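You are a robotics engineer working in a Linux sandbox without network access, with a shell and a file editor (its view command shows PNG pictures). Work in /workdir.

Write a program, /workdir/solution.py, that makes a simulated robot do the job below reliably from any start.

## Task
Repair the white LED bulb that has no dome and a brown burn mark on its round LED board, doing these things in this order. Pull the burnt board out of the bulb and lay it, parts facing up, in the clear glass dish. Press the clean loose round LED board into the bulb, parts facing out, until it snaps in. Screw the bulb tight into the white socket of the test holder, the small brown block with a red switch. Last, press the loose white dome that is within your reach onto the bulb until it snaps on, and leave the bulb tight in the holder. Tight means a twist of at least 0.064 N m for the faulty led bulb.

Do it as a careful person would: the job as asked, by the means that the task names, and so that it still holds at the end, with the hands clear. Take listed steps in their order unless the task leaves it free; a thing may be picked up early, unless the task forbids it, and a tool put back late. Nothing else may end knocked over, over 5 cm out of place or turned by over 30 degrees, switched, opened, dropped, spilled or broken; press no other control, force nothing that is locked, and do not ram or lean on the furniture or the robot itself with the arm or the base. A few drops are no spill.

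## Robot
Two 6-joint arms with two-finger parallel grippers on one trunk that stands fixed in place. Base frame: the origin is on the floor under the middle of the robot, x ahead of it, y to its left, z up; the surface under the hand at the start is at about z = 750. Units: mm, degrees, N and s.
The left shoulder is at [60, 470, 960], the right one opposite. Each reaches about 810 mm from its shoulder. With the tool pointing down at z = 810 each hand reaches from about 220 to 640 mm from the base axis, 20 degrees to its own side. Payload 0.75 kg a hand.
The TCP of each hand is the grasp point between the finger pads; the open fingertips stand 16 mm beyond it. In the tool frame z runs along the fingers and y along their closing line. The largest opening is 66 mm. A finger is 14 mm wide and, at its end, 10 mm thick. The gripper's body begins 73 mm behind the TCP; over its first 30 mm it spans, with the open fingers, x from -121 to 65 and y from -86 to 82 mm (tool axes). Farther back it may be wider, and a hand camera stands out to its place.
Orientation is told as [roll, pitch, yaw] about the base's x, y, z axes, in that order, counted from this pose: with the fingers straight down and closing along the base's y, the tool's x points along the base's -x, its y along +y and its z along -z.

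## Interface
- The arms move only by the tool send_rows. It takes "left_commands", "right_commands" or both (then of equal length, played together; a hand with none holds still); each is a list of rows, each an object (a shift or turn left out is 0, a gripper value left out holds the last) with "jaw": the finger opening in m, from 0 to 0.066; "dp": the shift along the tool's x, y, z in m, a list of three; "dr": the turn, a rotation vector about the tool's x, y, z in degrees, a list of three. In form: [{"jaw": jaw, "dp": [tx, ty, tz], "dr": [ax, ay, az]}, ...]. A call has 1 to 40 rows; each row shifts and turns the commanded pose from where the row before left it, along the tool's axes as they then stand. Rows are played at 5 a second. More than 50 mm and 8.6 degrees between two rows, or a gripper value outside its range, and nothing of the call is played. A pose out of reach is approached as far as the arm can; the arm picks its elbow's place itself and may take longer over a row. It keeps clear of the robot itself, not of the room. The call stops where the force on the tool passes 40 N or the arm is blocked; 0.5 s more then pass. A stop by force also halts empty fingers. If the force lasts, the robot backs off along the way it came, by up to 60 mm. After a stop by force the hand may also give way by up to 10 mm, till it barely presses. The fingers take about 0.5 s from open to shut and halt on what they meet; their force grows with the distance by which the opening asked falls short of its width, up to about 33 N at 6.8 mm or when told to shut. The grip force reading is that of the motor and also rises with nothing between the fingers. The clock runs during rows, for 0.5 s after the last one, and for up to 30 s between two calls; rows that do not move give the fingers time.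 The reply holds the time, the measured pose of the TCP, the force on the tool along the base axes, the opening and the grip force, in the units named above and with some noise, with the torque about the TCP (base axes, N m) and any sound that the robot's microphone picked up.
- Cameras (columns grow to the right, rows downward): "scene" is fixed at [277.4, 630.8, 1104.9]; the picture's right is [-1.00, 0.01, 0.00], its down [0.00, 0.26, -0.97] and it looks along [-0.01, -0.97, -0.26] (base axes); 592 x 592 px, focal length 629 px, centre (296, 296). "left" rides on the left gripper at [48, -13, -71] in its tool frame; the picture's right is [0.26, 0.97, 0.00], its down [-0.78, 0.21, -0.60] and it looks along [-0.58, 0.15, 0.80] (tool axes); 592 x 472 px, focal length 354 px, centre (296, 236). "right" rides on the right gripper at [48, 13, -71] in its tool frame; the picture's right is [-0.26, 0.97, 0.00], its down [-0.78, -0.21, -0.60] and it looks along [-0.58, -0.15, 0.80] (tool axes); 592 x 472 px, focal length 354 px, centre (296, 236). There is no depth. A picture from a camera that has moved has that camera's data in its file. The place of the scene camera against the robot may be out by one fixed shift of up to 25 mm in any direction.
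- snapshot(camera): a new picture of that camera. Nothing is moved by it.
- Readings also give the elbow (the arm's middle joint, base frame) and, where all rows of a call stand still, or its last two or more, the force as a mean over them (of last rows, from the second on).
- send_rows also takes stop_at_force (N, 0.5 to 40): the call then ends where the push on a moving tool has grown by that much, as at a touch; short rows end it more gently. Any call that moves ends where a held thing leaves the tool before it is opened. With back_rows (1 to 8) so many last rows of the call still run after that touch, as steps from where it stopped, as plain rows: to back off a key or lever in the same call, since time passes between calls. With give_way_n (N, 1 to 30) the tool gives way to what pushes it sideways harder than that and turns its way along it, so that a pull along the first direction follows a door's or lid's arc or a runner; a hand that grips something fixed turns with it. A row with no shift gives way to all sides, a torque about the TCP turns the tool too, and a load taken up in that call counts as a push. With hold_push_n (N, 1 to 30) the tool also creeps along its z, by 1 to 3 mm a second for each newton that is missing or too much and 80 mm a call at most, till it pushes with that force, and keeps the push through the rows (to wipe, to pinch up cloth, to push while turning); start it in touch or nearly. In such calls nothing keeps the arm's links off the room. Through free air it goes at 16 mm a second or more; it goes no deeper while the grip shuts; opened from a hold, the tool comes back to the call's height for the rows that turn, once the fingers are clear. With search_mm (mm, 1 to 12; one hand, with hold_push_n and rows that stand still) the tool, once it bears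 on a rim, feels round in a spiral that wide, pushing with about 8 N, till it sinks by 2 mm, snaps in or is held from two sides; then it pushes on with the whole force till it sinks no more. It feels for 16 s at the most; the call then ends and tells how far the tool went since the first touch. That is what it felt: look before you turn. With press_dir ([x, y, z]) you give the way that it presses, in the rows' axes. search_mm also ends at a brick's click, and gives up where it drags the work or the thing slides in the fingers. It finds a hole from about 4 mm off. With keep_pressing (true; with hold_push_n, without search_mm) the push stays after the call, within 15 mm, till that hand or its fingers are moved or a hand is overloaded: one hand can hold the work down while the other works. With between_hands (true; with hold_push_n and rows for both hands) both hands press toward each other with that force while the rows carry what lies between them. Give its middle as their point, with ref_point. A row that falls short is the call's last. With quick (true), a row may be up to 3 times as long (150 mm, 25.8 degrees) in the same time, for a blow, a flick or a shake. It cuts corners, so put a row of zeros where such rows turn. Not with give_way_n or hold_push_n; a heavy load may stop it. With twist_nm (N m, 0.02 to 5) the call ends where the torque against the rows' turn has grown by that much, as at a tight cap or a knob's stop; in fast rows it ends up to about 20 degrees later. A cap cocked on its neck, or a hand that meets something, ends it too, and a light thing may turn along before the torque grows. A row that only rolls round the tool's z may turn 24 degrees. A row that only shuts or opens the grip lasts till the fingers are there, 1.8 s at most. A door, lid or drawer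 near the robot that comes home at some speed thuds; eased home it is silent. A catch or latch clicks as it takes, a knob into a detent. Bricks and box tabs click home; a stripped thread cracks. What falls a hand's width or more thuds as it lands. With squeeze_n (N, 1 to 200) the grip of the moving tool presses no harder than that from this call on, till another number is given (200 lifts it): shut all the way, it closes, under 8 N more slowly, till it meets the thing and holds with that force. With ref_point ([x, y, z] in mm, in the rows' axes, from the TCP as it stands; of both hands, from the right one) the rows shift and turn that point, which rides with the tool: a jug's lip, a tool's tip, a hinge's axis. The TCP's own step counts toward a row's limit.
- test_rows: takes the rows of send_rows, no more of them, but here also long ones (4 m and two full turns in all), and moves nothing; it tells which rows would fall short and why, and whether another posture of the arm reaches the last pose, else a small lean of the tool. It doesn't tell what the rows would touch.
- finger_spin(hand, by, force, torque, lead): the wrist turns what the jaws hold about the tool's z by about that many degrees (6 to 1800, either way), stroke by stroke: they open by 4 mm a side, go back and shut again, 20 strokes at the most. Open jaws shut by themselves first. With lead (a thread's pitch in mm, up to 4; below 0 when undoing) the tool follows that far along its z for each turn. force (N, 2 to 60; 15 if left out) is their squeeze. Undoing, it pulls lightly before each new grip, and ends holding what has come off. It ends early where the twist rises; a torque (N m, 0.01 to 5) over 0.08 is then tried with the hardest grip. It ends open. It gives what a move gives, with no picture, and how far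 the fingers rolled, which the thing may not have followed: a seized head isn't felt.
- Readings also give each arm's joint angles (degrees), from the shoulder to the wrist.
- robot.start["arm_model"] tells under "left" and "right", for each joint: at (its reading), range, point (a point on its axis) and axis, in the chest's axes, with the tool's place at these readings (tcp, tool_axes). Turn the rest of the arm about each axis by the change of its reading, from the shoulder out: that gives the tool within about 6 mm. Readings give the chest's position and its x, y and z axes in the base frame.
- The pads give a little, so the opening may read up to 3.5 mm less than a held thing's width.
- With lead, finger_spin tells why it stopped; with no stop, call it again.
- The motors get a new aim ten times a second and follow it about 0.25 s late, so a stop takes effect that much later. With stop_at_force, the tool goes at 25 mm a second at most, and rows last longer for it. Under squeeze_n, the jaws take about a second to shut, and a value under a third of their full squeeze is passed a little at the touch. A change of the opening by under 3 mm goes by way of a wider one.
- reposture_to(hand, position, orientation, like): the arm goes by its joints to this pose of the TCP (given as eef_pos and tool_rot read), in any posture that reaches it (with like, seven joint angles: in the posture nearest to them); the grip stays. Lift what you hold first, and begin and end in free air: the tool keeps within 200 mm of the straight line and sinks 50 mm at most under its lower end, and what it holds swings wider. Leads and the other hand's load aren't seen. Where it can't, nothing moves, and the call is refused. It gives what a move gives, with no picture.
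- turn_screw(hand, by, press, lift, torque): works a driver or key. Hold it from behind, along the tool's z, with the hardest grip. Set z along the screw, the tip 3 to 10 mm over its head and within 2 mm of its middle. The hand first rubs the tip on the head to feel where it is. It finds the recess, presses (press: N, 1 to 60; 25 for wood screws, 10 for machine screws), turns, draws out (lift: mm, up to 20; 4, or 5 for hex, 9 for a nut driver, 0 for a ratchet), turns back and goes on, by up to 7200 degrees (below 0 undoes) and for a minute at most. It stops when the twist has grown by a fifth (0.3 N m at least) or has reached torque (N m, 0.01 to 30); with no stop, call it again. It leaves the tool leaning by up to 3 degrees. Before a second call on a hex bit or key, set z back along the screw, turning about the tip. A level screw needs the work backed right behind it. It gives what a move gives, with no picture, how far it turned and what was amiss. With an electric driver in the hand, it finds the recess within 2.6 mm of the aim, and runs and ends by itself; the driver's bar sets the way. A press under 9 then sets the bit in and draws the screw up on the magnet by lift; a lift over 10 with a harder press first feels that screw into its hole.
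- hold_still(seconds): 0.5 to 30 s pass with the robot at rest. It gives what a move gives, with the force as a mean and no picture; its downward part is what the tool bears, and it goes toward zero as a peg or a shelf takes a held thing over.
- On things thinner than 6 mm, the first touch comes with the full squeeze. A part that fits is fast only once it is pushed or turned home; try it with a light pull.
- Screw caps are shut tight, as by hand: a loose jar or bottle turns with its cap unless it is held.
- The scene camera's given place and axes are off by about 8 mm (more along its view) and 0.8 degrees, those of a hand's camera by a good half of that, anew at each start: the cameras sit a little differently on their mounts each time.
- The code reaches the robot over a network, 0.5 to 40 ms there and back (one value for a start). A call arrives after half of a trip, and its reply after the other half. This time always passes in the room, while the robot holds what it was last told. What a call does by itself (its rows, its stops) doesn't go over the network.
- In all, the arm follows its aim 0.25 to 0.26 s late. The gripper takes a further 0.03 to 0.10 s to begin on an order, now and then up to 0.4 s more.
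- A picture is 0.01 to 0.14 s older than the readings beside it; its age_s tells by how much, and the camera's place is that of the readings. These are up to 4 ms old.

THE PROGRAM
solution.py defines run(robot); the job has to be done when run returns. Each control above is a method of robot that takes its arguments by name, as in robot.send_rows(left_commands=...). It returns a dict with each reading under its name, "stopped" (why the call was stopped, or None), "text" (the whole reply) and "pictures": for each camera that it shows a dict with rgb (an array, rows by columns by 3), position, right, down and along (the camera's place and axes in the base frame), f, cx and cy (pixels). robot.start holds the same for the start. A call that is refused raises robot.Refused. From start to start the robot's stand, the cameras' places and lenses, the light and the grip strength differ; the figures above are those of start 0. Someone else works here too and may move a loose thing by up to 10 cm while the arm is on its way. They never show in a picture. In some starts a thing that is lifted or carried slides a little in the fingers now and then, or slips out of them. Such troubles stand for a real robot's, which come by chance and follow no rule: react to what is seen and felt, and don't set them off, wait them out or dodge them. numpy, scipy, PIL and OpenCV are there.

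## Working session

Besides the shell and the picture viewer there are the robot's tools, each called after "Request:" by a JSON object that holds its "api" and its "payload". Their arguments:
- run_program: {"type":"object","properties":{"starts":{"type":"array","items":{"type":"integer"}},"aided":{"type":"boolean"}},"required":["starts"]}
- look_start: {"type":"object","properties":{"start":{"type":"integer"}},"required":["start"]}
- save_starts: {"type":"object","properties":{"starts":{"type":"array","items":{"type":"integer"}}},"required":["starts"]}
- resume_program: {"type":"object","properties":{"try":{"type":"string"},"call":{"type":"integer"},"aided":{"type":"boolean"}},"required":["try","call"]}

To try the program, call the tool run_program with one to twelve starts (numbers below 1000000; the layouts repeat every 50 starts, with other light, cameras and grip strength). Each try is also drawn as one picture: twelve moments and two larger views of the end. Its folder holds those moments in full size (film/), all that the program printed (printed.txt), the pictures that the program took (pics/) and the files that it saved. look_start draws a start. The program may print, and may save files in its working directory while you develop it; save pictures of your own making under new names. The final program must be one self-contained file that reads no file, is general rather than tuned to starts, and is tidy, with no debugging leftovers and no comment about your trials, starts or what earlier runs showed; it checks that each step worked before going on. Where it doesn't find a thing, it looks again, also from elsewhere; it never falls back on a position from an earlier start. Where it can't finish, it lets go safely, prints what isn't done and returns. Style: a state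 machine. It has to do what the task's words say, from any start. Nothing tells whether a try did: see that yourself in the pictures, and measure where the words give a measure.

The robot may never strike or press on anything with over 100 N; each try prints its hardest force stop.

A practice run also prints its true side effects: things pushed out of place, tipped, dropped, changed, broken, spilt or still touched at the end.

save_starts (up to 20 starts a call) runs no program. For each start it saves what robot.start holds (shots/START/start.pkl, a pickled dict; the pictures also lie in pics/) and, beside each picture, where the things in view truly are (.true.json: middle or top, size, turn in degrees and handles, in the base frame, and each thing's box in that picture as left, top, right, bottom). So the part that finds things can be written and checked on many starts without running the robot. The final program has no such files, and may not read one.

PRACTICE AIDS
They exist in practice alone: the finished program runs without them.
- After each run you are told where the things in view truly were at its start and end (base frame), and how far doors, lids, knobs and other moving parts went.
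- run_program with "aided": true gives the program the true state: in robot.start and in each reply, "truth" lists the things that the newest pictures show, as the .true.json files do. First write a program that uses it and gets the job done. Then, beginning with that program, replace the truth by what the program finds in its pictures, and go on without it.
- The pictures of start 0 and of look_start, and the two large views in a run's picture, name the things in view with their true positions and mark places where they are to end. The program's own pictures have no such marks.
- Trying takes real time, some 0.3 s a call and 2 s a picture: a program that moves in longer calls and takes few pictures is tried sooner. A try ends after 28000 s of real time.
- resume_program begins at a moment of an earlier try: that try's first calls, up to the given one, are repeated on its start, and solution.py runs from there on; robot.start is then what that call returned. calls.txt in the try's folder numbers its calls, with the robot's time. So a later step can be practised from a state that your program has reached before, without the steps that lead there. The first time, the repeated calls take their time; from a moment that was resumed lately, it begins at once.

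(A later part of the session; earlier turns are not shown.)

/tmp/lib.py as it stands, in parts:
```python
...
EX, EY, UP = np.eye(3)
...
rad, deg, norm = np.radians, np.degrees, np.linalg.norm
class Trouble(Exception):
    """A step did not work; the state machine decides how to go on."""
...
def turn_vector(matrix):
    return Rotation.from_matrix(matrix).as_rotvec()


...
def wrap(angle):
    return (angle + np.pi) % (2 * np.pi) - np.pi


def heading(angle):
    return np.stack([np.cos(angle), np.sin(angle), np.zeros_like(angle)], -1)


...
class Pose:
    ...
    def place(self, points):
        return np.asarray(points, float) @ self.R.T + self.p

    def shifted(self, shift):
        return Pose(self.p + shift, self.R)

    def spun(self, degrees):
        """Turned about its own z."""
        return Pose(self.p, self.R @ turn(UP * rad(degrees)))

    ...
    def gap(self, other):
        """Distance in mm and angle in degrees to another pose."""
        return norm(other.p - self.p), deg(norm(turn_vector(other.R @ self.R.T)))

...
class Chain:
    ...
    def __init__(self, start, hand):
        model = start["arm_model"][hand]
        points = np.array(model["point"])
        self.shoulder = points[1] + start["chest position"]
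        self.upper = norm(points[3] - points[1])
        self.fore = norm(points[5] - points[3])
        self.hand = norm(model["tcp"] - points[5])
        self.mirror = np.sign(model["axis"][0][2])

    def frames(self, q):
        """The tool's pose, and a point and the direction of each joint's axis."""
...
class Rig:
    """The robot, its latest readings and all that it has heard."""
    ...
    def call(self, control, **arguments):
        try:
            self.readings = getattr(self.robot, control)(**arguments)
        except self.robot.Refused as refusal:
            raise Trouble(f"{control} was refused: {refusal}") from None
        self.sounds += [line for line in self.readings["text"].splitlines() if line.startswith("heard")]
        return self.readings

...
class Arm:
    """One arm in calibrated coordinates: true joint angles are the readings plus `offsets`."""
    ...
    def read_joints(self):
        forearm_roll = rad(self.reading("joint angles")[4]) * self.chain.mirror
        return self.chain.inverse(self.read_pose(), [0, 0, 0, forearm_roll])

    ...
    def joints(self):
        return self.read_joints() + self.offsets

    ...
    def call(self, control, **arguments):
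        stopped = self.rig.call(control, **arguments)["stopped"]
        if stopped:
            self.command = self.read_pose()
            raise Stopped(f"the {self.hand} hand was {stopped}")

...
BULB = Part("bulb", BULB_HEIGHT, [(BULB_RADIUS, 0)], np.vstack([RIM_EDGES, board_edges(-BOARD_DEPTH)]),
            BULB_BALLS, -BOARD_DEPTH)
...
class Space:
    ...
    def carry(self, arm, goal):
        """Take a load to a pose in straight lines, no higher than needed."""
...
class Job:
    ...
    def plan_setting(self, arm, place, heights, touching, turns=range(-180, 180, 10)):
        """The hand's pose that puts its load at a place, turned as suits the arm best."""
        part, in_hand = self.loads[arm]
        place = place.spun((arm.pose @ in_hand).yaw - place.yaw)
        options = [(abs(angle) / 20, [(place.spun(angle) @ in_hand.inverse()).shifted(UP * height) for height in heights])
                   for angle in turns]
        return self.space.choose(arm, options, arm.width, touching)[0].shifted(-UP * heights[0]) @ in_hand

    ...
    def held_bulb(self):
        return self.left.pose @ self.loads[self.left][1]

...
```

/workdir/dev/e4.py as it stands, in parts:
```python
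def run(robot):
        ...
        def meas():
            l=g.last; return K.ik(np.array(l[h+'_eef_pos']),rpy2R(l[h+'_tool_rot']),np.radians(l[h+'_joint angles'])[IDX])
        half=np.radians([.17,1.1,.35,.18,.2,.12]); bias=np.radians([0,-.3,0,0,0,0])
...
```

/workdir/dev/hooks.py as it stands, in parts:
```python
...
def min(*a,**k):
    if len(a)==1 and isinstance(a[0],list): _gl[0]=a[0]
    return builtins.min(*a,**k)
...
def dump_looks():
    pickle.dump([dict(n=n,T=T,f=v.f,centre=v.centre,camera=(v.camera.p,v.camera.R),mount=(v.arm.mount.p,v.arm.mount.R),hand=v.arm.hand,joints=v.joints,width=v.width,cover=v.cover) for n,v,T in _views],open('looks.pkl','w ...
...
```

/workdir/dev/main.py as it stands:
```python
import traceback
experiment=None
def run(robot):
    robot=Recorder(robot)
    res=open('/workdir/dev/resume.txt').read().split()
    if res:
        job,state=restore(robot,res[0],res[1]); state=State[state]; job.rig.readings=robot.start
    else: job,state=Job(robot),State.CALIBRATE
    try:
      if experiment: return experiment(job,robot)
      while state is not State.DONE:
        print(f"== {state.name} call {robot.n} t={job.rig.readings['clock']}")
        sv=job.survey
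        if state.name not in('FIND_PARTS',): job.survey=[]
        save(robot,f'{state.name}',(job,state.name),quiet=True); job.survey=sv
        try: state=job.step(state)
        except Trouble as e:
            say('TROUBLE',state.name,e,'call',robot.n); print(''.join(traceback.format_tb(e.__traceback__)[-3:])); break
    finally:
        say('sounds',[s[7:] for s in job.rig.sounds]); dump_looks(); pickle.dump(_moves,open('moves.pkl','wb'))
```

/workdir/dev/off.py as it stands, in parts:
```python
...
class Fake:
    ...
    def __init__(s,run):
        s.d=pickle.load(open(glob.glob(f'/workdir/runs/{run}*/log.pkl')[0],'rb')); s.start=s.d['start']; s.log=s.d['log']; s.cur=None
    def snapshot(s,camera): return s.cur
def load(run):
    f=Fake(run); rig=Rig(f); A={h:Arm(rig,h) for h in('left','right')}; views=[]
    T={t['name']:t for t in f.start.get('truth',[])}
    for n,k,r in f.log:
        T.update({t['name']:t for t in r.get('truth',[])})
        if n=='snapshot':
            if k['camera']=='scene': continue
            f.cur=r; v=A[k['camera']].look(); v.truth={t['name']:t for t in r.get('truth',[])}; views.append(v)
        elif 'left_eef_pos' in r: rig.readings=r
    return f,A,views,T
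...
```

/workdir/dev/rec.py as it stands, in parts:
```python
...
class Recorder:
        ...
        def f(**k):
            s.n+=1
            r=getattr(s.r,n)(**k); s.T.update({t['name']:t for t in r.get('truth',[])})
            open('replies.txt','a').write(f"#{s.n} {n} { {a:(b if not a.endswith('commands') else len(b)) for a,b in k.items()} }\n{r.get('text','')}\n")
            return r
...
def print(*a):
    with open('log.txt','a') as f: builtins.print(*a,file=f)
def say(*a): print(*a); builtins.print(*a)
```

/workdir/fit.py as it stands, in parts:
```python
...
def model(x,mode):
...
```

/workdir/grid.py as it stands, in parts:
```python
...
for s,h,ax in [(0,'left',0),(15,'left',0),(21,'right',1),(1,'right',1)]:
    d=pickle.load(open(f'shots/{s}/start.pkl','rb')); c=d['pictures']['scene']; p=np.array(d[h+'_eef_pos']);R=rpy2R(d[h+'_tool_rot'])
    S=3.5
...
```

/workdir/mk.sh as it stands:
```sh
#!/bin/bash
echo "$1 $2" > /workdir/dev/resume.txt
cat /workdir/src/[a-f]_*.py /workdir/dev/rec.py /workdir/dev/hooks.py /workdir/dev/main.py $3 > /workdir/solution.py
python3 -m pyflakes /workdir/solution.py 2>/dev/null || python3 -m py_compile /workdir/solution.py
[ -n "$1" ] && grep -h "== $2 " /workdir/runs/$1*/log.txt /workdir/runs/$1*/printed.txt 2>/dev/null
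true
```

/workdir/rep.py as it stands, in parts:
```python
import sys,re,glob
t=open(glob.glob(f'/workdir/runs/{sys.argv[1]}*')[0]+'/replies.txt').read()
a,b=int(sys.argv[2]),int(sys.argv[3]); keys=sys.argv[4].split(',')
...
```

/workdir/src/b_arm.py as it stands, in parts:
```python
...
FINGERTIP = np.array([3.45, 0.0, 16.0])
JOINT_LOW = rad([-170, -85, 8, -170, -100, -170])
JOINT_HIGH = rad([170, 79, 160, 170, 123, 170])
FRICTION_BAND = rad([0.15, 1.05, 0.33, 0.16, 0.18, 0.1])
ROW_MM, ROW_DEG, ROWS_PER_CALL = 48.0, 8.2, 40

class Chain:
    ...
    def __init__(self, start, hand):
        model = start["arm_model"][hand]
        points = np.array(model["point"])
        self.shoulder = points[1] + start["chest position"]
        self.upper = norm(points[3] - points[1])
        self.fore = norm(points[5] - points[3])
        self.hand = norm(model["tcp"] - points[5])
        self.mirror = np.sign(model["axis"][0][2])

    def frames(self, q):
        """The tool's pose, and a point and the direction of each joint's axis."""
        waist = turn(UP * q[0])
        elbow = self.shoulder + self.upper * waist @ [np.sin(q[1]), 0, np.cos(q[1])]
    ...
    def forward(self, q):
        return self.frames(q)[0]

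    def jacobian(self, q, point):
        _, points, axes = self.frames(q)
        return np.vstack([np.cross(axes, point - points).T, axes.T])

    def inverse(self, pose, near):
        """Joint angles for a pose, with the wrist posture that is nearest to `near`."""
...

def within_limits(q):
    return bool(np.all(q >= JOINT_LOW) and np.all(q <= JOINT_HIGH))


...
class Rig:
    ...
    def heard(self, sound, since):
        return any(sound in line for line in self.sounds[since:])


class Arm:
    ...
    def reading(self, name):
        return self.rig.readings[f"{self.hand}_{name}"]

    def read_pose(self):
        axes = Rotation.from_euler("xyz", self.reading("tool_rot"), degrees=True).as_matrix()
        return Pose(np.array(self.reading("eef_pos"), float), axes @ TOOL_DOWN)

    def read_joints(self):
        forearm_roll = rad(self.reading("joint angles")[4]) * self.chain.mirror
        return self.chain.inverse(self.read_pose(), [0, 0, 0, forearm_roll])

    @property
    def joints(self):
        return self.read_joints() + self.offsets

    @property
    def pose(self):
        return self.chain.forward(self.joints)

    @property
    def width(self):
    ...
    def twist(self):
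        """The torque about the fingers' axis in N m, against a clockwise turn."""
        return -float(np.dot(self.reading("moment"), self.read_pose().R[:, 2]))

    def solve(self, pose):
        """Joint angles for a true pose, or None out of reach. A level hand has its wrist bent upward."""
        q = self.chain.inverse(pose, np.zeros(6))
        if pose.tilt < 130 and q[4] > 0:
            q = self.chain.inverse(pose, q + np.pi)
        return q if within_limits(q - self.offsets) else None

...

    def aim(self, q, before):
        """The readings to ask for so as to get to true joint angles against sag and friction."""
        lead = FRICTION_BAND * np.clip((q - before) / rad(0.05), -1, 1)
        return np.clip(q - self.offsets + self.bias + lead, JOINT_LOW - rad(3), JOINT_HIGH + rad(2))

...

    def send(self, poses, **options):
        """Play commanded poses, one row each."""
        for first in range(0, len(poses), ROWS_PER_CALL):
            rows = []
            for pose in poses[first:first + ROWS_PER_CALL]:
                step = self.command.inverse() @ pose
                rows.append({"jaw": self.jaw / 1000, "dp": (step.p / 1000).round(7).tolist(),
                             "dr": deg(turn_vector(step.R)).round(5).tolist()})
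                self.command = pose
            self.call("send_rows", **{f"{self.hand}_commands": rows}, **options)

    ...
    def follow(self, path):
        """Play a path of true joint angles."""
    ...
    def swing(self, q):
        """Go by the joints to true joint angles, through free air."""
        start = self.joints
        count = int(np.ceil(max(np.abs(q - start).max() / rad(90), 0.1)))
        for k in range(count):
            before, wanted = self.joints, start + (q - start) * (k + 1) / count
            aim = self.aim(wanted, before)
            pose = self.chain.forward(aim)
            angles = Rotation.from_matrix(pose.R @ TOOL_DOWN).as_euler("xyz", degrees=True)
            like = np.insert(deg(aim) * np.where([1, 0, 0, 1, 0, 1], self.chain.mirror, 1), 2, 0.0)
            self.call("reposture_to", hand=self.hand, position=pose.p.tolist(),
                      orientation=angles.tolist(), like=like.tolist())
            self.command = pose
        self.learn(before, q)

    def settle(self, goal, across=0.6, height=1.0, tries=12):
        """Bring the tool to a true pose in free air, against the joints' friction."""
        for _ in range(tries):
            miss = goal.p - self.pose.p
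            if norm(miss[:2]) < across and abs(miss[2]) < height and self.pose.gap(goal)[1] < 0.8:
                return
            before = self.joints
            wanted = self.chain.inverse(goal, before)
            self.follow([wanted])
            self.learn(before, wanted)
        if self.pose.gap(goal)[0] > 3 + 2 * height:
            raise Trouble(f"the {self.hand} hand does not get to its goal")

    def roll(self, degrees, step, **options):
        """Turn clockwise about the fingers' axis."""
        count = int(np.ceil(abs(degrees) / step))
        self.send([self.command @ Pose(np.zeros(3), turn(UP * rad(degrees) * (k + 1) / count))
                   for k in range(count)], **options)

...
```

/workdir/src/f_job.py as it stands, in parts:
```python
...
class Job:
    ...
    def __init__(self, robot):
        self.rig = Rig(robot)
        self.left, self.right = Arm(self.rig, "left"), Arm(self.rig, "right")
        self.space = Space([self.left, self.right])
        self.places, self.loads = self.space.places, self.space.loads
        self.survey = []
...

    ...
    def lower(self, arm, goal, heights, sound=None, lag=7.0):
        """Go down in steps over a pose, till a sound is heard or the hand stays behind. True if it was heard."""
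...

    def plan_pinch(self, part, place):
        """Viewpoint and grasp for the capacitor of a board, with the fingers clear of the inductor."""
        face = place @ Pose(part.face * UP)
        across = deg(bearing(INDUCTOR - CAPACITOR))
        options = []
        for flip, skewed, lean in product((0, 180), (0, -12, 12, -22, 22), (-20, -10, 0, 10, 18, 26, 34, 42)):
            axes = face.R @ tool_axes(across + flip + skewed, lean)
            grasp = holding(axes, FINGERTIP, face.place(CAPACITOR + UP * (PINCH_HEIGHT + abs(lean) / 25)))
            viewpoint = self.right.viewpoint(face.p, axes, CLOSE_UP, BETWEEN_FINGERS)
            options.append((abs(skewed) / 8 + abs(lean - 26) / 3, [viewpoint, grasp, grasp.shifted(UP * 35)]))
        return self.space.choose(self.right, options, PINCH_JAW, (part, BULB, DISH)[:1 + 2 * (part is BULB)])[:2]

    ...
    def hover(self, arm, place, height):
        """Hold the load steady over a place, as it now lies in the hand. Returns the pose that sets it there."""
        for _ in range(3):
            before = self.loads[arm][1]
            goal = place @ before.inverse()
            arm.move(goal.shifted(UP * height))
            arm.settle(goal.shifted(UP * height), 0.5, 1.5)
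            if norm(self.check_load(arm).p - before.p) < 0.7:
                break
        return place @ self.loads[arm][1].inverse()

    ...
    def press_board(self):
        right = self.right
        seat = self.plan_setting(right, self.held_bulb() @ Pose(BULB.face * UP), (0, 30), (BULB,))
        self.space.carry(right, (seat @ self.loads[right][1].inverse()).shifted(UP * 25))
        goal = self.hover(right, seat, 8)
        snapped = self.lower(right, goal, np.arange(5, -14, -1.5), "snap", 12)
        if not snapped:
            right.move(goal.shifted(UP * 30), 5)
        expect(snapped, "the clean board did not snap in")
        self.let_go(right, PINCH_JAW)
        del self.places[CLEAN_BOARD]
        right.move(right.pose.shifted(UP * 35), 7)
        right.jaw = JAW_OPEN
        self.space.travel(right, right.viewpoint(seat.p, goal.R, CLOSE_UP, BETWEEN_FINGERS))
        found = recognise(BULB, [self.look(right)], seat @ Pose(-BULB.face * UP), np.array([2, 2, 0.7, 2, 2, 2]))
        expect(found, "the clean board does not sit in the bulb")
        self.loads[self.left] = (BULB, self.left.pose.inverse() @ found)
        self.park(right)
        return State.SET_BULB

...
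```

```bash
cd /workdir && cat > t.py <<'EOF'
exec(open('dev/off.py').read())
import re,ast
def replies(run):
    t=open(glob.glob(f'/workdir/runs/{run}*')[0]+'/replies.txt').read(); out=[]
    for blk in re.split(r'(?m)^#',t)[1:]:
        d={'n':int(blk.split()[0]),'c':blk.split()[1]}
        for l in blk.splitlines()[1:]:
            if ': ' in l:
                k,v=l.split(': ',1)
                try: d[k]=ast.literal_eval(v)
                except Exception: pass
        out.append(d)
    return out
for run,s in (('029_start2',2),('029_start3',3)):
    st=pickle.load(open(f'shots/{s}/start.pkl','rb'))
    class R: start=st
    rig=Rig(R)
    for h in ('left','right'):
        a=Arm(rig,h); D=[];Q=[];seen=set()
        for d in replies(run):
            if h+'_eef_pos' not in d: continue
            rig.readings=d; j=np.delete(d[h+'_joint angles'],2)*np.where([1,0,0,1,0,1],a.chain.mirror,1)
            if tuple(j.round()) in seen: continue
            seen.add(tuple(j.round()))
            q=deg(a.read_joints()); D.append(deg(wrap(rad(q-j)))); Q.append(q)
        D=np.array(D); print(run,h,len(D),'mean',D.mean(0).round(3),'sd',D.std(0), 'lens',a.chain.upper,a.chain.fore,a.chain.hand,a.chain.shoulder)
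print(st['arm_model']['left'])
EOF
python3 t.py
```

```text
029_start2 left 71 mean [  0.    11.18 -11.15   0.02  -0.06  -0.06] sd [0.04 0.05 0.06 0.21 0.06 0.22] lens 305.8750725377928 299.9594805969633 199.81806725118727 [ 60.2 469.9 960. ]
029_start2 right 58 mean [  0.03  11.2  -11.2    0.03  -0.03   0.06] sd [0.04 0.04 0.05 0.08 0.06 0.08] lens 305.83253587543624 299.9643478815441 199.81406356910915 [  60.2 -470.1  960. ]
029_start3 left 28 mean [ -0.01  11.21 -11.2    0.01  -0.06  -0.06] sd [0.04 0.04 0.04 0.07 0.05 0.08] lens 305.86730783135357 299.9975499899958 199.71234313381837 [ 60.1 470.1 960. ]
029_start3 right 56 mean [ -0.01  11.19 -11.18   0.03  -0.01   0.  ] sd [0.04 0.04 0.07 0.07 0.07 0.07] lens 305.81860636658456 299.9950999599827 199.8190431365339 [  60.1 -469.9  960. ]
{'at': [50.15, 8.11, 0.0, 71.71, -0.01, 100.81, 50.07], 'range': [[-175.0, 175.0], [-104.0, 70.0], [0.0, 0.0], [2.0, 178.0], [-175.0, 175.0], [-105.0, 126.0], [-175.0, 175.0]], 'point': [[60.0, 470.0, -48.0], [60.0, 470.0, 0.0], [60.0, 470.0, 0.0], [124.9, 392.2, 288.6], [251.0, 241.1, 323.9], [314.1, 165.5, 341.6], [313.4, 166.5, 236.8]], 'axis': [[0.0, 0.0, -1.0], [0.7677, 0.6408, 0.0], [0.0, 0.0, 0.0], [0.7677, 0.6408, 0.0], [-0.6307, 0.7556, -0.1766], [0.7677, 0.6408, 0.0002], [0.007, -0.0087, 0.9999]], 'slides': [False, False, False, False, False, False, False], 'tcp': [312.8, 167.3, 141.9], 'tool_axes': [[-1.0, 0.0005, 0.0062], [0.0005, 1.0, 0.0087], [-0.0062, 0.0087, -0.9999]]}
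```

```bash
cd /workdir && cat > t.py <<'EOF'
exec(open('dev/off.py').read())
st=pickle.load(open(f'shots/0/start.pkl','rb'))
class R: start=st
rig=Rig(R); A={h:Arm(rig,h) for h in('left','right')}
for s in range(6):
  M=pickle.load(open(f'runs/029_start{s}/moves.pkl','rb'))
  for h in('left','right'):
    ch=A[h].chain; out=[]
    for j in range(6):
        X=[];Y=[]
        for n,hand,ctl,rows,b,c,a,dt,F,Mo in M:
            d=deg(wrap(a-b))[j]
            if hand!=h or abs(d)<2.5: continue
            T,P,Ax=ch.frames(a)
            masses=[((P[1]+P[2])/2,0.8,1),((P[2]+P[3])/2,0.8,2),(P[3]+80*T.R[:,2],0.9,4)]
            g=sum(m*np.cross(p-P[j],-UP)@Ax[j] for p,m,k in masses if j<=k)/100
            X.append([1,g,np.sign(d),np.sign(d)*abs(g)]); Y.append(deg(wrap(c-a))[j])
        X=np.array(X);Y=np.array(Y); w=np.ones(len(Y))
        if j in(0,5): X[:,1]=X[:,3]=0
        for it in range(8):
            co=np.linalg.lstsq(X*w[:,None],Y*w,rcond=None)[0]; r=Y-X@co; w=1/np.sqrt(1+(r/0.1)**2)
        out.append('%.2f%+.2fg|%.2f%+.2fg(%.2f)'%(*co,1.48*np.median(abs(r))))
        if s==0 and h=='left': print(j,'g range',X[:,1].min().round(1),X[:,1].max().round(1))
    print(s,h[0],' '.join(out[:5]),out[5].split('|')[1])
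EOF
python3 t.py
```

```text
0 g range 0.0 0.0
1 g range 2.5 9.0
2 g range 3.1 4.3
3 g range -0.3 0.6
4 g range -0.3 0.4
5 g range 0.0 0.0
0 l -0.03+0.00g|0.14+0.00g(0.05) -0.32-0.14g|0.05+0.15g(0.10) 0.97-0.36g|1.71-0.34g(0.09) 0.15-0.57g|0.25+0.18g(0.11) -0.03-0.68g|0.37-0.17g(0.11) 0.31+0.00g(0.23)
0 r -0.01+0.00g|0.18+0.00g(0.05) -0.44-0.12g|0.60+0.08g(0.11) -0.40+0.03g|0.32+0.08g(0.11) -0.06-1.42g|0.29-0.56g(0.12) -0.05-1.04g|0.23+0.36g(0.15) 0.33+0.00g(0.28)
1 l -0.00+0.00g|0.18+0.00g(0.14) -0.04-0.18g|0.47+0.09g(0.04) 1.53-0.49g|1.93-0.39g(0.07) -0.03-1.03g|0.25-0.73g(0.15) 0.07-0.02g|0.42-0.35g(0.12) 0.22+0.00g(0.16)
1 r -0.03+0.00g|0.19+0.00g(0.09) -0.15-0.16g|0.50+0.09g(0.14) 0.88-0.34g|2.02-0.38g(0.06) 0.02-1.35g|0.28-0.39g(0.12) 0.12-1.27g|0.36-0.74g(0.27) 0.22+0.00g(0.15)
2 l 0.02+0.00g|0.19+0.00g(0.08) -0.19-0.17g|0.37+0.13g(0.07) -0.11-0.07g|1.01-0.11g(0.09) -0.02-0.44g|0.24+0.15g(0.10) -0.01-0.29g|0.28-0.03g(0.13) 0.23+0.00g(0.20)
2 r -0.01+0.00g|0.17+0.00g(0.08) -0.17-0.15g|0.43+0.08g(0.14) -0.81+0.12g|0.00+0.13g(0.08) -0.00-0.46g|0.09+0.33g(0.23) 0.04-0.13g|0.22+0.54g(0.18) 0.20+0.00g(0.30)
3 l 0.02+0.00g|0.17+0.00g(0.08) -0.01-0.18g|0.47+0.10g(0.07) 0.29-0.20g|-0.33+0.25g(0.08) 0.00-2.73g|0.24-1.63g(0.08) 0.09-0.53g|0.33+0.04g(0.07) 0.24+0.00g(0.22)
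3 r -0.04+0.00g|0.19+0.00g(0.11) -0.29-0.14g|0.41+0.09g(0.16) 2.34-0.71g|-0.83+0.35g(0.11) 0.05-0.51g|0.26-0.13g(0.18) 0.17+0.72g|0.24+0.72g(0.09) 0.30+0.00g(0.25)
4 l -0.01+0.00g|0.17+0.00g(0.06) -0.14-0.16g|0.45+0.09g(0.08) 0.54-0.25g|-0.57+0.28g(0.11) 0.08-0.63g|0.20+0.37g(0.10) 0.04-0.44g|0.22+0.24g(0.10) 0.23+0.00g(0.20)
4 r -0.02+0.00g|0.14+0.00g(0.09) 0.26-0.22g|0.86+0.05g(0.11) -0.17-0.04g|0.34+0.04g(0.11) -0.05-1.03g|0.26-0.16g(0.20) -0.06-0.68g|0.32+0.25g(0.15) 0.35+0.00g(0.23)
5 l 0.02+0.00g|0.22+0.00g(0.06) -0.36-0.12g|0.65+0.06g(0.05) -0.31-0.01g|0.20+0.07g(0.12) 0.08-1.21g|0.29-0.86g(0.09) 0.05-0.54g|0.19+0.13g(0.15) 0.24+0.00g(0.22)
5 r 0.02+0.00g|0.18+0.00g(0.07) 0.05-0.20g|0.57+0.07g(0.08) -0.60+0.07g|2.45-0.54g(0.07) -0.06-1.83g|0.24-0.88g(0.15) -0.11+0.90g|0.30+1.35g(0.13) 0.23+0.00g(0.25)
```

```bash
cd /workdir && cp -r src src_v1 && python3 - <<'EOF'
import re
p='src/b_arm.py'; s=open(p).read()
s=s.replace('''FRICTION_BAND = rad([0.15, 1.05, 0.33, 0.16, 0.18, 0.1])
''','''# A joint sags and sticks within a band round its aim; the second rows are added at full reach.
SAG = rad([[0, -0.2, -0.4, 0, 0, 0], [0, -1.45, 0, 0, 0, 0]])
STICKING = rad([[0.11, 0.45, 0.33, 0.18, 0.22, 0.18], [0, 0.7, 0, 0, 0, 0]])
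LEAST_STEP = rad([0.03, 0.05, 0.08, 0.08, 0.08, 0.2])
FINE_STEP = rad([0.1, 0.2, 0.04, 0.2, 0.4, 0.5])
FINE_MISS = np.r_[0.2, 0.2, 0.3, rad([0.7] * 3)]
POSE_NOISE, JOINT_NOISE = np.r_[[0.08] * 3, rad([0.04] * 3)], rad(0.035)
''')
s=s.replace('''        self.mirror = np.sign(model["axis"][0][2])
''','''        self.mirror = np.sign(model["axis"][0][2])
        self.signs = np.where([1, 0, 0, 1, 0, 1], self.mirror, 1)
        crank = np.arctan2(norm((points[3] - points[1])[:2]), (points[3] - points[1])[2]) - rad(model["at"][1])
        self.zero = np.array([0, crank, -crank, 0, 0, 0])
''')
s=s.replace('''    def jacobian(self, q, point):''','''    def outreach(self, q):
        """How far the wrist stands out from the shoulder, as a share of the most."""
        return (self.upper * np.sin(q[1]) + self.fore * np.sin(q[1] + q[2])) / (self.upper + self.fore)

    def jacobian(self, q, point):''')
a=s.index('    def read_joints(self):'); b=s.index('    @property\n    def joints')
s=s[:a]+'''    def read_joints(self):
        """The joint angles that agree best with the readings of the joints and of the pose."""
        told = rad(np.delete(self.reading("joint angles"), 2)) * self.chain.signs + self.chain.zero
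        pose, modelled = self.read_pose(), self.chain.forward(told)
        miss = np.r_[pose.p - modelled.p, turn_vector(pose.R @ modelled.R.T)] / POSE_NOISE
        return told + damped_step(self.chain.jacobian(told, pose.p) / POSE_NOISE[:, None], miss, JOINT_NOISE)

'''+s[b:]
s=s.replace('''def within_limits(q):''','''def damped_step(slope, miss, usual):
    """The least-squares step, held back where it would be larger than usual."""
    slope = slope * usual
    return usual * np.linalg.solve(slope.T @ slope + np.eye(slope.shape[1]), slope.T @ miss)


def within_limits(q):''')
s=s.replace('''        return -float(np.dot(self.reading("moment")''','''        return float(np.dot(self.reading("moment")''')
a=s.index('    def aim(self'); b=s.index('    def send(self')
s=s[:a]+'''    def friction(self, q):
        """Each joint's sag and the half width of the band in which it sticks."""
        load = [1, self.chain.outreach(q)]
        return load @ SAG, load @ STICKING

    def aim(self, q, before):
        """The readings to ask for so as to get to true joint angles against sag and friction."""
        sag, band = self.friction(q)
        lead = band * np.clip((q - before) / LEAST_STEP, -1, 1)
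        return np.clip(q - self.offsets + sag + self.bias + lead, JOINT_LOW - rad(3), JOINT_HIGH + rad(2))

    def learn(self, before, wanted):
        """A joint that slid lies at the edge of its band, any other within it."""
        sag, band = self.friction(self.joints)
        lag = wrap(self.chain.inverse(self.command, self.read_joints()) - self.read_joints()) - sag
        way = np.sign(wanted - before) * (np.abs(wanted - before) > LEAST_STEP)
        slid = (self.joints - before) * way > band / 6 + rad(0.03)
        self.bias = np.where(slid, lag - band * way, np.clip(self.bias, lag - band, lag + band))

'''+s[b:]
s=s.replace('''            like = np.insert(deg(aim) * np.where([1, 0, 0, 1, 0, 1], self.chain.mirror, 1), 2, 0.0)''','''            like = np.insert(deg(aim - self.chain.zero) * self.chain.signs, 2, 0.0)''')
a=s.index('    def settle(self'); b=s.index('    def roll(self')
s=s[:a]+'''    def nudge(self, goal, point):
        """One fine step that brings a point of the tool to its goal, by the joints that move most surely."""
        before, pose = self.joints, self.pose
        miss = np.r_[goal.place(point) - pose.place(point), turn_vector(goal.R @ pose.R.T)] / FINE_MISS
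        wanted = before + damped_step(self.chain.jacobian(before, pose.place(point)) / FINE_MISS[:, None], miss, FINE_STEP)
        self.follow([wanted])
        self.learn(before, wanted)

    def relax(self):
        """Aim at the present posture, so that the joints do not creep."""
        self.follow([self.joints])

    def settle(self, goal, across=0.6, height=1.2, point=FINGERTIP):
        """Bring a point of the tool to rest at its goal in free air."""
        relaxed = False
        for _ in range(24):
            miss = goal.place(point) - self.pose.place(point)
            if norm(miss[:2]) > across or abs(miss[2]) > height:
                self.nudge(goal, point)
                relaxed = False
            elif relaxed:
                return
            else:
                self.relax()
                relaxed = True
        if norm(miss) > 3 + 2 * height:
            raise Trouble(f"the {self.hand} hand does not get to its goal")

'''+s[b:]
open(p,'w').write(s)

p='src/f_job.py'; s=open(p).read()
a=s.index('    def plan_pinch(')
s=s[:a]+'''    def insert(self, arm, goal, centred, push, sound=None, clear=4.0):
        """Lower a load into its seat, only while it is centred, till a sound is heard or it bears.

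        `push` tells how far, in mm, the aim may run ahead of the hand. True if the sound was heard.
        """
        since, point = len(self.rig.sounds), self.loads[arm][1].p
        free_bias, lowest = arm.bias.copy(), np.inf
        for _ in range(45):
            offset = arm.pose.place(point) - goal.place(point)
            if offset[2] < lowest - 0.7:
                free_bias, lowest = arm.bias.copy(), offset[2]
            pressed = -arm.chain.jacobian(arm.joints, goal.place(point))[2] @ (arm.bias - free_bias)
            print(f"   {offset} pressed {pressed:.1f} F {arm.reading('ft_force')} bias {(deg(arm.bias)*100).round()} ang {arm.pose.gap(goal)[1]:.1f}")
            if (sound and self.rig.heard(sound, since)) or pressed > push:
                break
            ready = norm(offset[:2]) < centred + 0.3 * max(0, offset[2] - clear) or offset[2] < -0.5
            arm.nudge(goal.shifted(UP * (offset[2] - 1.5 if ready else max(offset[2], clear))), point)
        arm.bias = free_bias
        return bool(sound) and self.rig.heard(sound, since)

'''+s[a:]
s=s.replace('''        snapped = self.lower(right, goal, np.arange(5, -14, -1.5), "snap", 12)''','''        snapped = self.insert(right, goal, 0.6, 9, "snap", 5.5)''')
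s=s.replace('''            arm.settle(goal.shifted(UP * height), 0.5, 1.5)''','''            arm.settle(goal.shifted(UP * height), 1.5, 2.5)''')
open(p,'w').write(s)
EOF
cat > dev/x1.py <<'EOF'
def experiment(job,robot):
    for a in (job.left,job.right):
        ch=a.chain; ch.__init__(pickle.load(open('/workdir/shots/0/start.pkl','rb')),a.hand); a.bias=np.zeros(6)
    try: say(job.press_board())
    except Trouble as e: say('TROUBLE',e)
    dump_looks()
EOF
./mk.sh 029_start3 PRESS_BOARD dev/x1.py
```

```text
== PRESS_BOARD call 141 t=140.6
```

Request:
{"api": "resume_program", "payload": {"try": "029_start3", "call": 141}}

```text
start 3: the program ran to its end; ended at 190 s after 57 calls; force stops 0; side effects: bulb is still touched; new board is still touched; picture: runs/034_start3/film.png
truly, at the start (base frame, mm): faulty led bulb middle [420.0, 50.0, 786.0], turned -90.0 degrees; faulty led board middle [420.0, 50.0, 827.0], turned -90.0 degrees; glass dish middle [420.0, -150.0, 763.0], turned -90.0 degrees; bulb test holder middle [597.0, 220.0, 775.0], turned -90.0 degrees; new led board middle [400.0, -50.0, 757.0], turned -90.0 degrees; black crocodile clip middle [573.0, -39.0, 754.0], turned 176.0 degrees; green hook clip middle [589.0, 5.0, 753.0], turned 99.0 degrees; yellow hook clip middle [601.0, 7.0, 753.0], turned 96.0 degrees; red hook clip middle [615.0, -4.0, 753.0], turned 103.0 degrees; red lead plug middle [637.0, -5.0, 754.0], turned 104.0 degrees; usb lead socket middle [627.0, 24.0, 754.0], turned 95.0 degrees; green hook clip lead middle [671.0, -150.0, 752.0]; bulb diffuser middle [410.0, 170.0, 768.0], turned -90.0 degrees; yellow hook clip lead middle [675.0, -147.0, 752.0]; red hook clip lead middle [684.0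, -149.0, 752.0]; black tester clip middle [646.0, -290.0, 755.0], turned -56.0 degrees
truly, at the end (base frame, mm): faulty led bulb middle [422.0, 46.0, 787.0], turned -90.0 degrees; faulty led board middle [421.0, -148.0, 761.0], turned -91.0 degrees; glass dish middle [420.0, -150.0, 763.0], turned -90.0 degrees; bulb test holder middle [597.0, 220.0, 775.0], turned -90.0 degrees; new led board middle [419.0, 47.0, 862.0], turned -89.0 degrees; bulb diffuser middle [410.0, 170.0, 768.0], turned -90.0 degrees; black crocodile clip middle [573.0, -39.0, 754.0], turned 176.0 degrees; green hook clip middle [589.0, 5.0, 753.0], turned 99.0 degrees; yellow hook clip middle [601.0, 7.0, 753.0], turned 96.0 degrees; red hook clip middle [615.0, -4.0, 753.0], turned 103.0 degrees; usb lead socket middle [627.0, 24.0, 754.0], turned 95.0 degrees; bulb test switch middle [596.0, 186.0, 778.0], turned to -12.0 degrees (shut -12.0, open 12.0); red lead plug middle [637.0, -5.0, 754.0], turned 104.0 degrees; hot air hose middle [736.0, 9.0, 765.0]; hot air wand middle [674.0, 260.0, 780.0], turned 90.0 degrees; green hook clip lead middle [671.0, -150.0, 752.0]
truly, parts that move: bulb test switch turns from -12 (shut) to 12 (open) degrees: -12 at the start, -12 to -12 on the way, -12 at the end
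TROUBLE the clean board did not snap in
sounds ['pop']
```

```bash
cd /workdir && cat runs/034*/log.txt
```

```text
  choose right [413.7  32.2 838.7] side -73 lean 26>-75 gap 10 term 2 pose 0 q [ 48.  63.  42.  24.  62. -67.]
  load [ 0.3 -0.1 -0.2] [ 1.3 -1.5  0. ] w 7.2 sup 0.7
   [ 0.2 -1.8  5.5] pressed 0.0 F [15.1, 15.7, -0.5] bias [ -9. -17.   0.   4.  20.   0.] ang 2.3
   [-0.2 -2.3  2.7] pressed 0.0 F [-3.3, -5.1, 0.7] bias [  0. -17. -30.   6.  46. -16.] ang 2.2
   [-0.5 -2.4  1.4] pressed 0.0 F [22.8, 22.8, -8.9] bias [  8. -22. -61.  12.  71. -16.] ang 2.4
   [-2.3  1.1  9.2] pressed 4.0 F [4.2, 5.1, -6.8] bias [-12.  17. -61.  11.  38. -16.] ang 2.9
   [-0.9  0.3  6.9] pressed 4.1 F [15.3, 15.1, -0.4] bias [-24.  17. -67.  14.  84.   8.] ang 3.2
   [ 0.2 -2.   4.7] pressed 5.0 F [6.8, 8.1, 3.8] bias [ -2.  35. -87.   2.  96.  37.] ang 3.1
   [-1.3 -1.2  4.7] pressed 4.5 F [2.0, 2.9, -4.1] bias [ -6.  35. -87.  19.  58.  37.] ang 3.0
   [-1.1  0.4  5.8] pressed 4.4 F [5.0, 5.2, -3.1] bias [ -6.  35. -87.  19.  40.  37.] ang 3.3
   [-0.2  0.7  6.9] pressed 4.3 F [-11.9, -11.5, -3.1] bias [-13.  35. -87.  19.  39.  23.] ang 3.5
   [0.4 0.6 4.8] pressed 2.1 F [-12.6, -12.7, 2.0] bias [-15.   2. -66.  19.  39.  12.] ang 3.2
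   [ 1.3  1.2 10.3] pressed 5.1 F [-6.0, -6.6, -6.1] bias [-16.  -2.   6.  30. -42. -28.] ang 3.1
   [0.7 0.7 9.1] pressed 6.1 F [5.3, 5.9, 3.6] bias [-16.   3.   6.  30.  -2. -28.] ang 2.9
   [0.1 0.1 8. ] pressed 7.4 F [4.8, 4.4, 4.3] bias [-16.  14.   6.  30.  16. -28.] ang 2.8
   [0.3 0.1 6.7] pressed 7.7 F [4.6, 2.2, 5.3] bias [-16.  17.   6.  30.  16. -28.] ang 2.8
   [-0.4 -0.6  3.2] pressed 3.7 F [-17.3, -19.4, 1.6] bias [-16. -19.   6.  30.  -2. -28.] ang 2.2
   [ 0.2 -0.   4.6] pressed 1.9 F [-2.9, -2.8, -8.1] bias [-16. -34.   6.  37.  -2. -32.] ang 2.4
   [-0.4  1.1  5. ] pressed 3.2 F [-4.6, -6.1, 2.7] bias [-16. -23.   6.  37.  -2. -32.] ang 2.4
   [-0.2  1.1  7.1] pressed 3.0 F [-6.9, -6.2, -5.7] bias [-23. -23.   6.  37. -21. -32.] ang 2.4
   [0.6 1.4 8. ] pressed 3.2 F [12.6, 14.8, -0.7] bias [-28. -23.   6.  37.   3. -32.] ang 2.5
   [ 0.5 -1.1  7.5] pressed 3.1 F [-2.8, -1.2, -6.3] bias [-14. -23.   6.  37.  -7. -27.] ang 2.0
   [0.8 1.  8.9] pressed 3.5 F [-12.8, -15.0, -1.1] bias [ -9. -23.   6.   9.  10. -27.] ang 2.4
   [0.5 1.1 9.4] pressed 4.5 F [-0.4, 2.2, 1.9] bias [ -9. -15.   6.   9.  15. -27.] ang 2.3
   [ 0.5 -0.7  7.9] pressed 5.8 F [-3.9, -2.1, 2.1] bias [-1. -4.  6.  9. 27. 14.] ang 2.1
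   [-0.8 -0.1  6.6] pressed 6.0 F [-5.4, -7.0, 2.8] bias [-7. -1.  6. 18. 15. 14.] ang 1.9
   [-0.8 -0.7  3.7] pressed 4.7 F [-14.0, -14.9, 1.0] bias [ -8. -11.   6.  18.  -3.  14.] ang 1.7
   [ 0.7 -0.   4.2] pressed 3.5 F [11.8, 12.3, -4.6] bias [ -8. -24.   6.  18.  20.  14.] ang 2.1
   [-0.9 -1.7  3.8] pressed 3.5 F [5.7, 5.4, -7.4] bias [ -5.   2. -45.  18.  57.  14.] ang 1.9
   [-0.9 -0.6  4.6] pressed 2.8 F [11.4, 12.4, -4.3] bias [ -2.  -3. -45.  18.  41.  14.] ang 2.2
   [-0.6 -0.2  5.3] pressed 2.5 F [-1.5, -1.1, -6.3] bias [ -2.  -5. -45.  18.  27.   7.] ang 2.3
   [-0.3  0.1  5.7] pressed 2.4 F [-0.9, -0.1, -2.7] bias [ -2.  -5. -45.  18.  21.   7.] ang 2.4
   [0.2 0.6 5.8] pressed 4.0 F [-10.1, -11.0, 1.3] bias [ -2.   9. -45.  18.  32.   7.] ang 2.6
   [0.1 0.4 3.7] pressed 4.1 F [-14.4, -16.2, 1.0] bias [ -2.   9. -45.  18.  44.   7.] ang 2.5
   [0.2 0.5 3.7] pressed 5.2 F [4.8, 4.4, 5.1] bias [ -2.  19. -45.  18.  44.   7.] ang 2.5
   [0.1 0.  3.1] pressed 5.2 F [-17.2, -18.6, 3.1] bias [ -2.  19. -45.  18.  44.   7.] ang 2.3
   [0.2 0.2 3. ] pressed 5.8 F [-18.0, -19.3, 1.9] bias [ -2.  24. -45.  18.  41.   7.] ang 2.2
   [0.2 0.4 3. ] pressed 6.9 F [-17.0, -18.0, 2.7] bias [ -2.  34. -45.  18.  41.   7.] ang 2.2
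   [0.2 0.5 3. ] pressed 8.2 F [-7.3, -7.0, 4.1] bias [ -2.  47. -45.  18.  41.   7.] ang 2.3
   [0.2 1.  2.9] pressed 8.0 F [-17.9, -18.8, 4.1] bias [ -2.  24.  -6.  18.  32. -16.] ang 2.0
   [-2.4 -1.9  3.5] pressed 7.9 F [20.6, 21.3, -2.7] bias [ -4.  45. -44.  15.  26.   6.] ang 1.3
   [-1.1 -0.9  4.4] pressed 8.4 F [14.8, 15.6, -2.4] bias [ -4.  62. -72.  15.  52.   8.] ang 2.1
   [-1.1 -0.8  4.5] pressed 7.6 F [6.2, 5.7, -3.3] bias [ -4.  57. -72.  15.  26.   8.] ang 2.1
   [0.8 0.4 5.6] pressed 7.3 F [7.7, 8.9, -3.1] bias [ -4.  53. -72.  15.  46.   8.] ang 2.7
   [-0.2 -0.   5. ] pressed 7.4 F [12.2, 14.3, -0.1] bias [ -4.  53. -72.  15.  54.   8.] ang 2.4
   [-0.7 -0.2  3. ] pressed 7.3 F [-11.0, -12.4, 4.2] bias [ -4.  53. -72.  15.  46.   8.] ang 2.3
   [-0.6 -0.4  3.4] pressed 5.0 F [6.1, 7.9, -6.1] bias [ -4.  32. -72.  15.  46.   8.] ang 2.2
TROUBLE the clean board did not snap in
sounds ['pop']
```

```bash
cd /workdir && cat > dev/x1.py <<'EOF'
def experiment(job,robot):
    for a in (job.left,job.right):
        ch=a.chain; ch.__init__(pickle.load(open('/workdir/shots/0/start.pkl','rb')),a.hand); a.bias=np.zeros(6)
    a=job.right
    seat = job.plan_setting(a, job.held_bulb() @ Pose(BULB.face * UP), (0, 30), (BULB,))
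    g=(seat @ job.loads[a][1].inverse()).shifted(UP * 50)
    job.space.carry(a, g)
    job.rig.call('hold_still',seconds=30)
    out=heading(a.joints[0]); side=np.cross(UP,out)
    def series(tag,f,n=12,**k):
        o=[]
        for i in range(n):
            try: a.send(f(a.command,i),**k)
            except Trouble as e: o.append(str(e)); break
            F=a.reading('ft_force'); o.append('%.0f'%(np.dot(F,out)))
        print(tag,' '.join(o),'|',a.reading('joint angles'))
    S=lambda c,i:[c.spun(0.3*(-1)**i)]
    series('plain',S)
    series('4rows',lambda c,i:[c.spun(0.075*(k+1)*(-1)**i) for k in range(4)])
    series('stop',S,stop_at_force=40)
    series('give',S,give_way_n=30)
    series('twist',S,twist_nm=5)
    series('quick',S,quick=True)
    series('ref',S,ref_point=[0,0,0.001])
    job.rig.call('hold_still',seconds=30); q0=a.joints; p0=a.pose.p
    for i in range(10):
        a.send(S(a.command,i)); F=np.dot(a.reading('ft_force'),out); job.rig.call('hold_still',seconds=30)
        d=a.pose.p-p0
        print('%3.0f'%F,(100*deg(a.joints-q0)).round(),np.array([d@out,d@side,d[2]]),'%.0f'%np.dot(a.reading('ft_force'),out))
EOF
./mk.sh 029_start3 PRESS_BOARD dev/x1.py
```

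```text
== PRESS_BOARD call 141 t=140.6
```

Request:
{"api": "resume_program", "payload": {"try": "029_start3", "call": 141}}

```text
start 3: the program ran to its end; ended at 588 s after 107 calls; force stops 0; side effects: bulb is still touched; new board is still touched; picture: runs/035_start3/film.png
truly, at the start (base frame, mm): faulty led bulb middle [420.0, 50.0, 786.0], turned -90.0 degrees; faulty led board middle [420.0, 50.0, 827.0], turned -90.0 degrees; glass dish middle [420.0, -150.0, 763.0], turned -90.0 degrees; bulb test holder middle [597.0, 220.0, 775.0], turned -90.0 degrees; new led board middle [400.0, -50.0, 757.0], turned -90.0 degrees; black crocodile clip middle [573.0, -39.0, 754.0], turned 176.0 degrees; green hook clip middle [589.0, 5.0, 753.0], turned 99.0 degrees; yellow hook clip middle [601.0, 7.0, 753.0], turned 96.0 degrees; red hook clip middle [615.0, -4.0, 753.0], turned 103.0 degrees; red lead plug middle [637.0, -5.0, 754.0], turned 104.0 degrees; usb lead socket middle [627.0, 24.0, 754.0], turned 95.0 degrees; green hook clip lead middle [671.0, -150.0, 752.0]; bulb diffuser middle [410.0, 170.0, 768.0], turned -90.0 degrees; yellow hook clip lead middle [675.0, -147.0, 752.0]; red hook clip lead middle [684.0, -149.0, 752.0]; black tester clip middle [646.0, -290.0, 755.0], turned -56.0 degrees
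truly, at the end (base frame, mm): faulty led bulb middle [421.0, 46.0, 787.0], turned -90.0 degrees; faulty led board middle [421.0, -148.0, 761.0], turned -91.0 degrees; glass dish middle [420.0, -150.0, 763.0], turned -90.0 degrees; bulb test holder middle [597.0, 220.0, 775.0], turned -90.0 degrees; new led board middle [420.0, 49.0, 878.0], turned -87.0 degrees; bulb diffuser middle [410.0, 170.0, 768.0], turned -90.0 degrees; black crocodile clip middle [573.0, -39.0, 754.0], turned 176.0 degrees; green hook clip middle [589.0, 5.0, 753.0], turned 99.0 degrees; yellow hook clip middle [601.0, 7.0, 753.0], turned 96.0 degrees; red hook clip middle [615.0, -4.0, 753.0], turned 103.0 degrees; usb lead socket middle [627.0, 24.0, 754.0], turned 95.0 degrees; bulb test switch middle [596.0, 186.0, 778.0], turned to -12.0 degrees (shut -12.0, open 12.0); red lead plug middle [637.0, -5.0, 754.0], turned 104.0 degrees; hot air hose middle [736.0, 9.0, 765.0]; hot air wand middle [674.0, 260.0, 780.0], turned 90.0 degrees; green hook clip lead middle [671.0, -150.0, 752.0]
truly, parts that move: bulb test switch turns from -12 (shut) to 12 (open) degrees: -12 at the start, -12 to -12 on the way, -12 at the end
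sounds ['pop']
```

```bash
cd /workdir && cat runs/035*/log.txt
```

```text
  choose right [413.7  32.2 838.7] side -73 lean 26>-75 gap 10 term 2 pose 0 q [ 48.  63.  42.  24.  62. -67.]
plain -5 -13 -14 -13 -13 -12 -10 2 1 14 12 11 | [47.6, 47.8, 0.0, 49.6, 27.6, 67.4, -63.9]
4rows -25 -7 -7 -6 -16 -9 -8 -2 10 -8 -7 -7 | [47.6, 47.9, 0.0, 49.4, 27.6, 67.4, -63.8]
stop -7 -7 -13 -12 -12 -10 -9 2 2 10 15 16 | [47.6, 48.0, 0.0, 49.7, 27.6, 67.3, -63.8]
give 14 11 4 3 2 2 2 3 3 2 2 2 | [47.6, 48.0, 0.0, 49.9, 27.6, 67.3, -63.8]
twist 1 2 2 1 1 -10 -10 -8 -7 -14 17 16 | [47.6, 48.0, 0.0, 49.9, 27.6, 67.2, -63.8]
quick 14 5 5 4 5 -8 -8 -7 -7 -7 -5 -6 | [47.6, 48.0, 0.0, 49.9, 27.6, 67.2, -63.9]
ref -6 -16 -15 -14 -14 -1 -1 -1 -1 -0 -1 -1 | [47.6, 48.0, 0.0, 49.7, 27.6, 67.2, -63.9]
 -1 [ 0.  2.  0. -0. -1. -0.] [-0.  -0.  -0.2] -0
 16 [  4.   2.  10.   1. -11.  -1.] [-0.1  0.4 -0.8] 0
 -0 [  4.   2.  10.   1. -11.  -1.] [-0.1  0.4 -0.8] -0
  0 [  4.   2.  10.   1. -11.  -1.] [-0.1  0.4 -0.7] -0
  1 [  4.   2.   9.   0. -10.  -4.] [-0.1  0.4 -0.7] -1
 -1 [  4.   2.   9.   0. -10.  -4.] [-0.1  0.4 -0.7] 0
  0 [  4.   2.   9.   0. -10.  -4.] [-0.1  0.4 -0.7] -1
  0 [ 2.  0. 10. -3. -5. -0.] [-0.2  0.1 -0.6] -0
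-14 [  7.   7. -21.  -3.   7.  -2.] [0.4 0.7 0.4] -2
 -2 [  4.  11. -22.  -1.   6.  -0.] [0.4 0.4 0. ] -1
sounds ['pop']
```

```bash
cd /workdir && cat > dev/x1.py <<'EOF'
def experiment(job,robot):
    for a in (job.left,job.right):
        ch=a.chain; ch.__init__(pickle.load(open('/workdir/shots/0/start.pkl','rb')),a.hand); a.bias=np.zeros(6)
    a=job.right
    seat = job.plan_setting(a, job.held_bulb() @ Pose(BULB.face * UP), (0, 30), (BULB,))
    g=(seat @ job.loads[a][1].inverse()).shifted(UP * 50)
    job.space.carry(a, g)
    u=a.chain.inverse(a.command,a.read_joints())
    for j,step in ((0,0.05),(4,0.1),(3,0.1),(1,0.3),(2,0.15)):
        job.rig.call('hold_still',seconds=30); q0=a.joints; o=[]; O=[]
        for k in list(range(1,9))+list(range(7,-9,-1))+list(range(-7,1)):
            a.send([a.chain.forward(u+np.eye(6)[j]*rad(step*k))]); d=100*deg(a.joints-q0); O.append(d)
        O=np.array(O)
        print('joint',j,'step',step,' '.join('%.0f'%x for x in O[:8,j]),'|',' '.join('%.0f'%x for x in O[8:24,j]),'|',' '.join('%.0f'%x for x in O[24:,j]))
        print('    others range',np.ptp(O,axis=0).round(), 'elbow',' '.join('%.0f'%x for x in O[:,2]) if j!=2 else '')
EOF
./mk.sh 029_start3 PRESS_BOARD dev/x1.py
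```

```text
== PRESS_BOARD call 141 t=140.6
```

Request:
{"api": "resume_program", "payload": {"try": "029_start3", "call": 141}}

```text
start 3: the program ran to its end; ended at 418 s after 166 calls; force stops 0; side effects: bulb is still touched; new board is still touched; picture: runs/036_start3/film.png
truly, at the start (base frame, mm): faulty led bulb middle [420.0, 50.0, 786.0], turned -90.0 degrees; faulty led board middle [420.0, 50.0, 827.0], turned -90.0 degrees; glass dish middle [420.0, -150.0, 763.0], turned -90.0 degrees; bulb test holder middle [597.0, 220.0, 775.0], turned -90.0 degrees; new led board middle [400.0, -50.0, 757.0], turned -90.0 degrees; black crocodile clip middle [573.0, -39.0, 754.0], turned 176.0 degrees; green hook clip middle [589.0, 5.0, 753.0], turned 99.0 degrees; yellow hook clip middle [601.0, 7.0, 753.0], turned 96.0 degrees; red hook clip middle [615.0, -4.0, 753.0], turned 103.0 degrees; red lead plug middle [637.0, -5.0, 754.0], turned 104.0 degrees; usb lead socket middle [627.0, 24.0, 754.0], turned 95.0 degrees; green hook clip lead middle [671.0, -150.0, 752.0]; bulb diffuser middle [410.0, 170.0, 768.0], turned -90.0 degrees; yellow hook clip lead middle [675.0, -147.0, 752.0]; red hook clip lead middle [684.0, -149.0, 752.0]; black tester clip middle [646.0, -290.0, 755.0], turned -56.0 degrees
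truly, at the end (base frame, mm): faulty led bulb middle [421.0, 46.0, 787.0], turned -91.0 degrees; faulty led board middle [421.0, -148.0, 761.0], turned -91.0 degrees; glass dish middle [420.0, -150.0, 763.0], turned -90.0 degrees; bulb test holder middle [597.0, 220.0, 775.0], turned -90.0 degrees; new led board middle [417.0, 47.0, 874.0], turned -87.0 degrees; bulb diffuser middle [410.0, 170.0, 768.0], turned -90.0 degrees; black crocodile clip middle [573.0, -39.0, 754.0], turned 176.0 degrees; green hook clip middle [589.0, 5.0, 753.0], turned 99.0 degrees; yellow hook clip middle [601.0, 7.0, 753.0], turned 96.0 degrees; red hook clip middle [615.0, -4.0, 753.0], turned 103.0 degrees; usb lead socket middle [627.0, 24.0, 754.0], turned 95.0 degrees; bulb test switch middle [596.0, 186.0, 778.0], turned to -12.0 degrees (shut -12.0, open 12.0); red lead plug middle [637.0, -5.0, 754.0], turned 104.0 degrees; hot air hose middle [736.0, 9.0, 765.0]; hot air wand middle [674.0, 260.0, 780.0], turned 90.0 degrees; green hook clip lead middle [671.0, -150.0, 752.0]
truly, parts that move: bulb test switch turns from -12 (shut) to 12 (open) degrees: -12 at the start, -12 to -12 on the way, -12 at the end
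sounds ['pop']
```

```bash
cd /workdir && cat runs/036*/log.txt
```

```text
  choose right [413.7  32.2 838.7] side -73 lean 26>-75 gap 10 term 2 pose 0 q [ 48.  63.  42.  24.  62. -67.]
joint 0 step 0.05 1 1 4 4 6 6 17 18 | 19 20 20 20 19 3 1 -0 -2 -5 -3 -9 -15 -22 -37 -37 | -37 -38 -38 -38 -38 -37 -35 -31
    others range [58. 21. 62. 41. 32. 34.] elbow -5 1 -1 0 4 5 5 -8 -8 -10 -9 -8 -8 -8 -6 1 -7 -8 -28 -29 -33 -38 -46 -49 -49 -48 -57 -56 -57 -56 -41 -39
joint 4 step 0.1 1 1 -1 1 3 3 8 3 | 4 -1 -2 -2 40 51 50 50 -70 -78 -79 -81 -61 -41 -44 -12 | -21 -29 -27 -28 -42 -0 -2 1
    others range [  6.  11. 162.  23. 132.  62.] elbow -3 5 48 41 38 39 54 59 60 69 68 67 18 -7 -9 -9 98 108 86 85 67 7 6 -54 -53 -53 -49 -43 -12 -13 -14 -19
joint 3 step 0.1 0 14 20 20 20 52 57 57 | 61 61 61 61 31 31 32 31 30 1 0 0 1 -31 -31 -32 | -29 -32 -31 -31 -31 -31 -29 -26
    others range [ 6. 11. 63. 93. 59. 43.] elbow 0 -1 -3 -3 -2 -11 -17 -22 -22 -29 -31 -31 -32 -32 -19 -13 -9 -10 -10 -10 -11 -9 -9 -10 17 21 30 30 30 31 29 29
joint 1 step 0.3 4 2 11 27 61 70 115 167 | 184 185 187 187 186 183 180 161 157 155 70 68 55 -16 -21 -59 | -62 -62 -61 -64 -65 -65 -64 -62
    others range [ 11. 253.  87.  21.  66.  71.] elbow 36 18 11 6 11 12 13 9 -43 -46 -50 -42 -43 -34 -33 -24 -25 -42 -22 -31 -32 -39 -33 -30 -31 -31 -30 -22 -21 -22 30 9
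joint 2 step 0.15 25 24 25 32 44 96 102 160 | 161 160 152 134 98 73 82 55 -5 -7 -8 6 -46 -88 -96 -29 | -30 -8 -8 54 92 83 83 144
    others range [ 17.  12. 257.  54. 106.  72.] elbow 
sounds ['pop']
```

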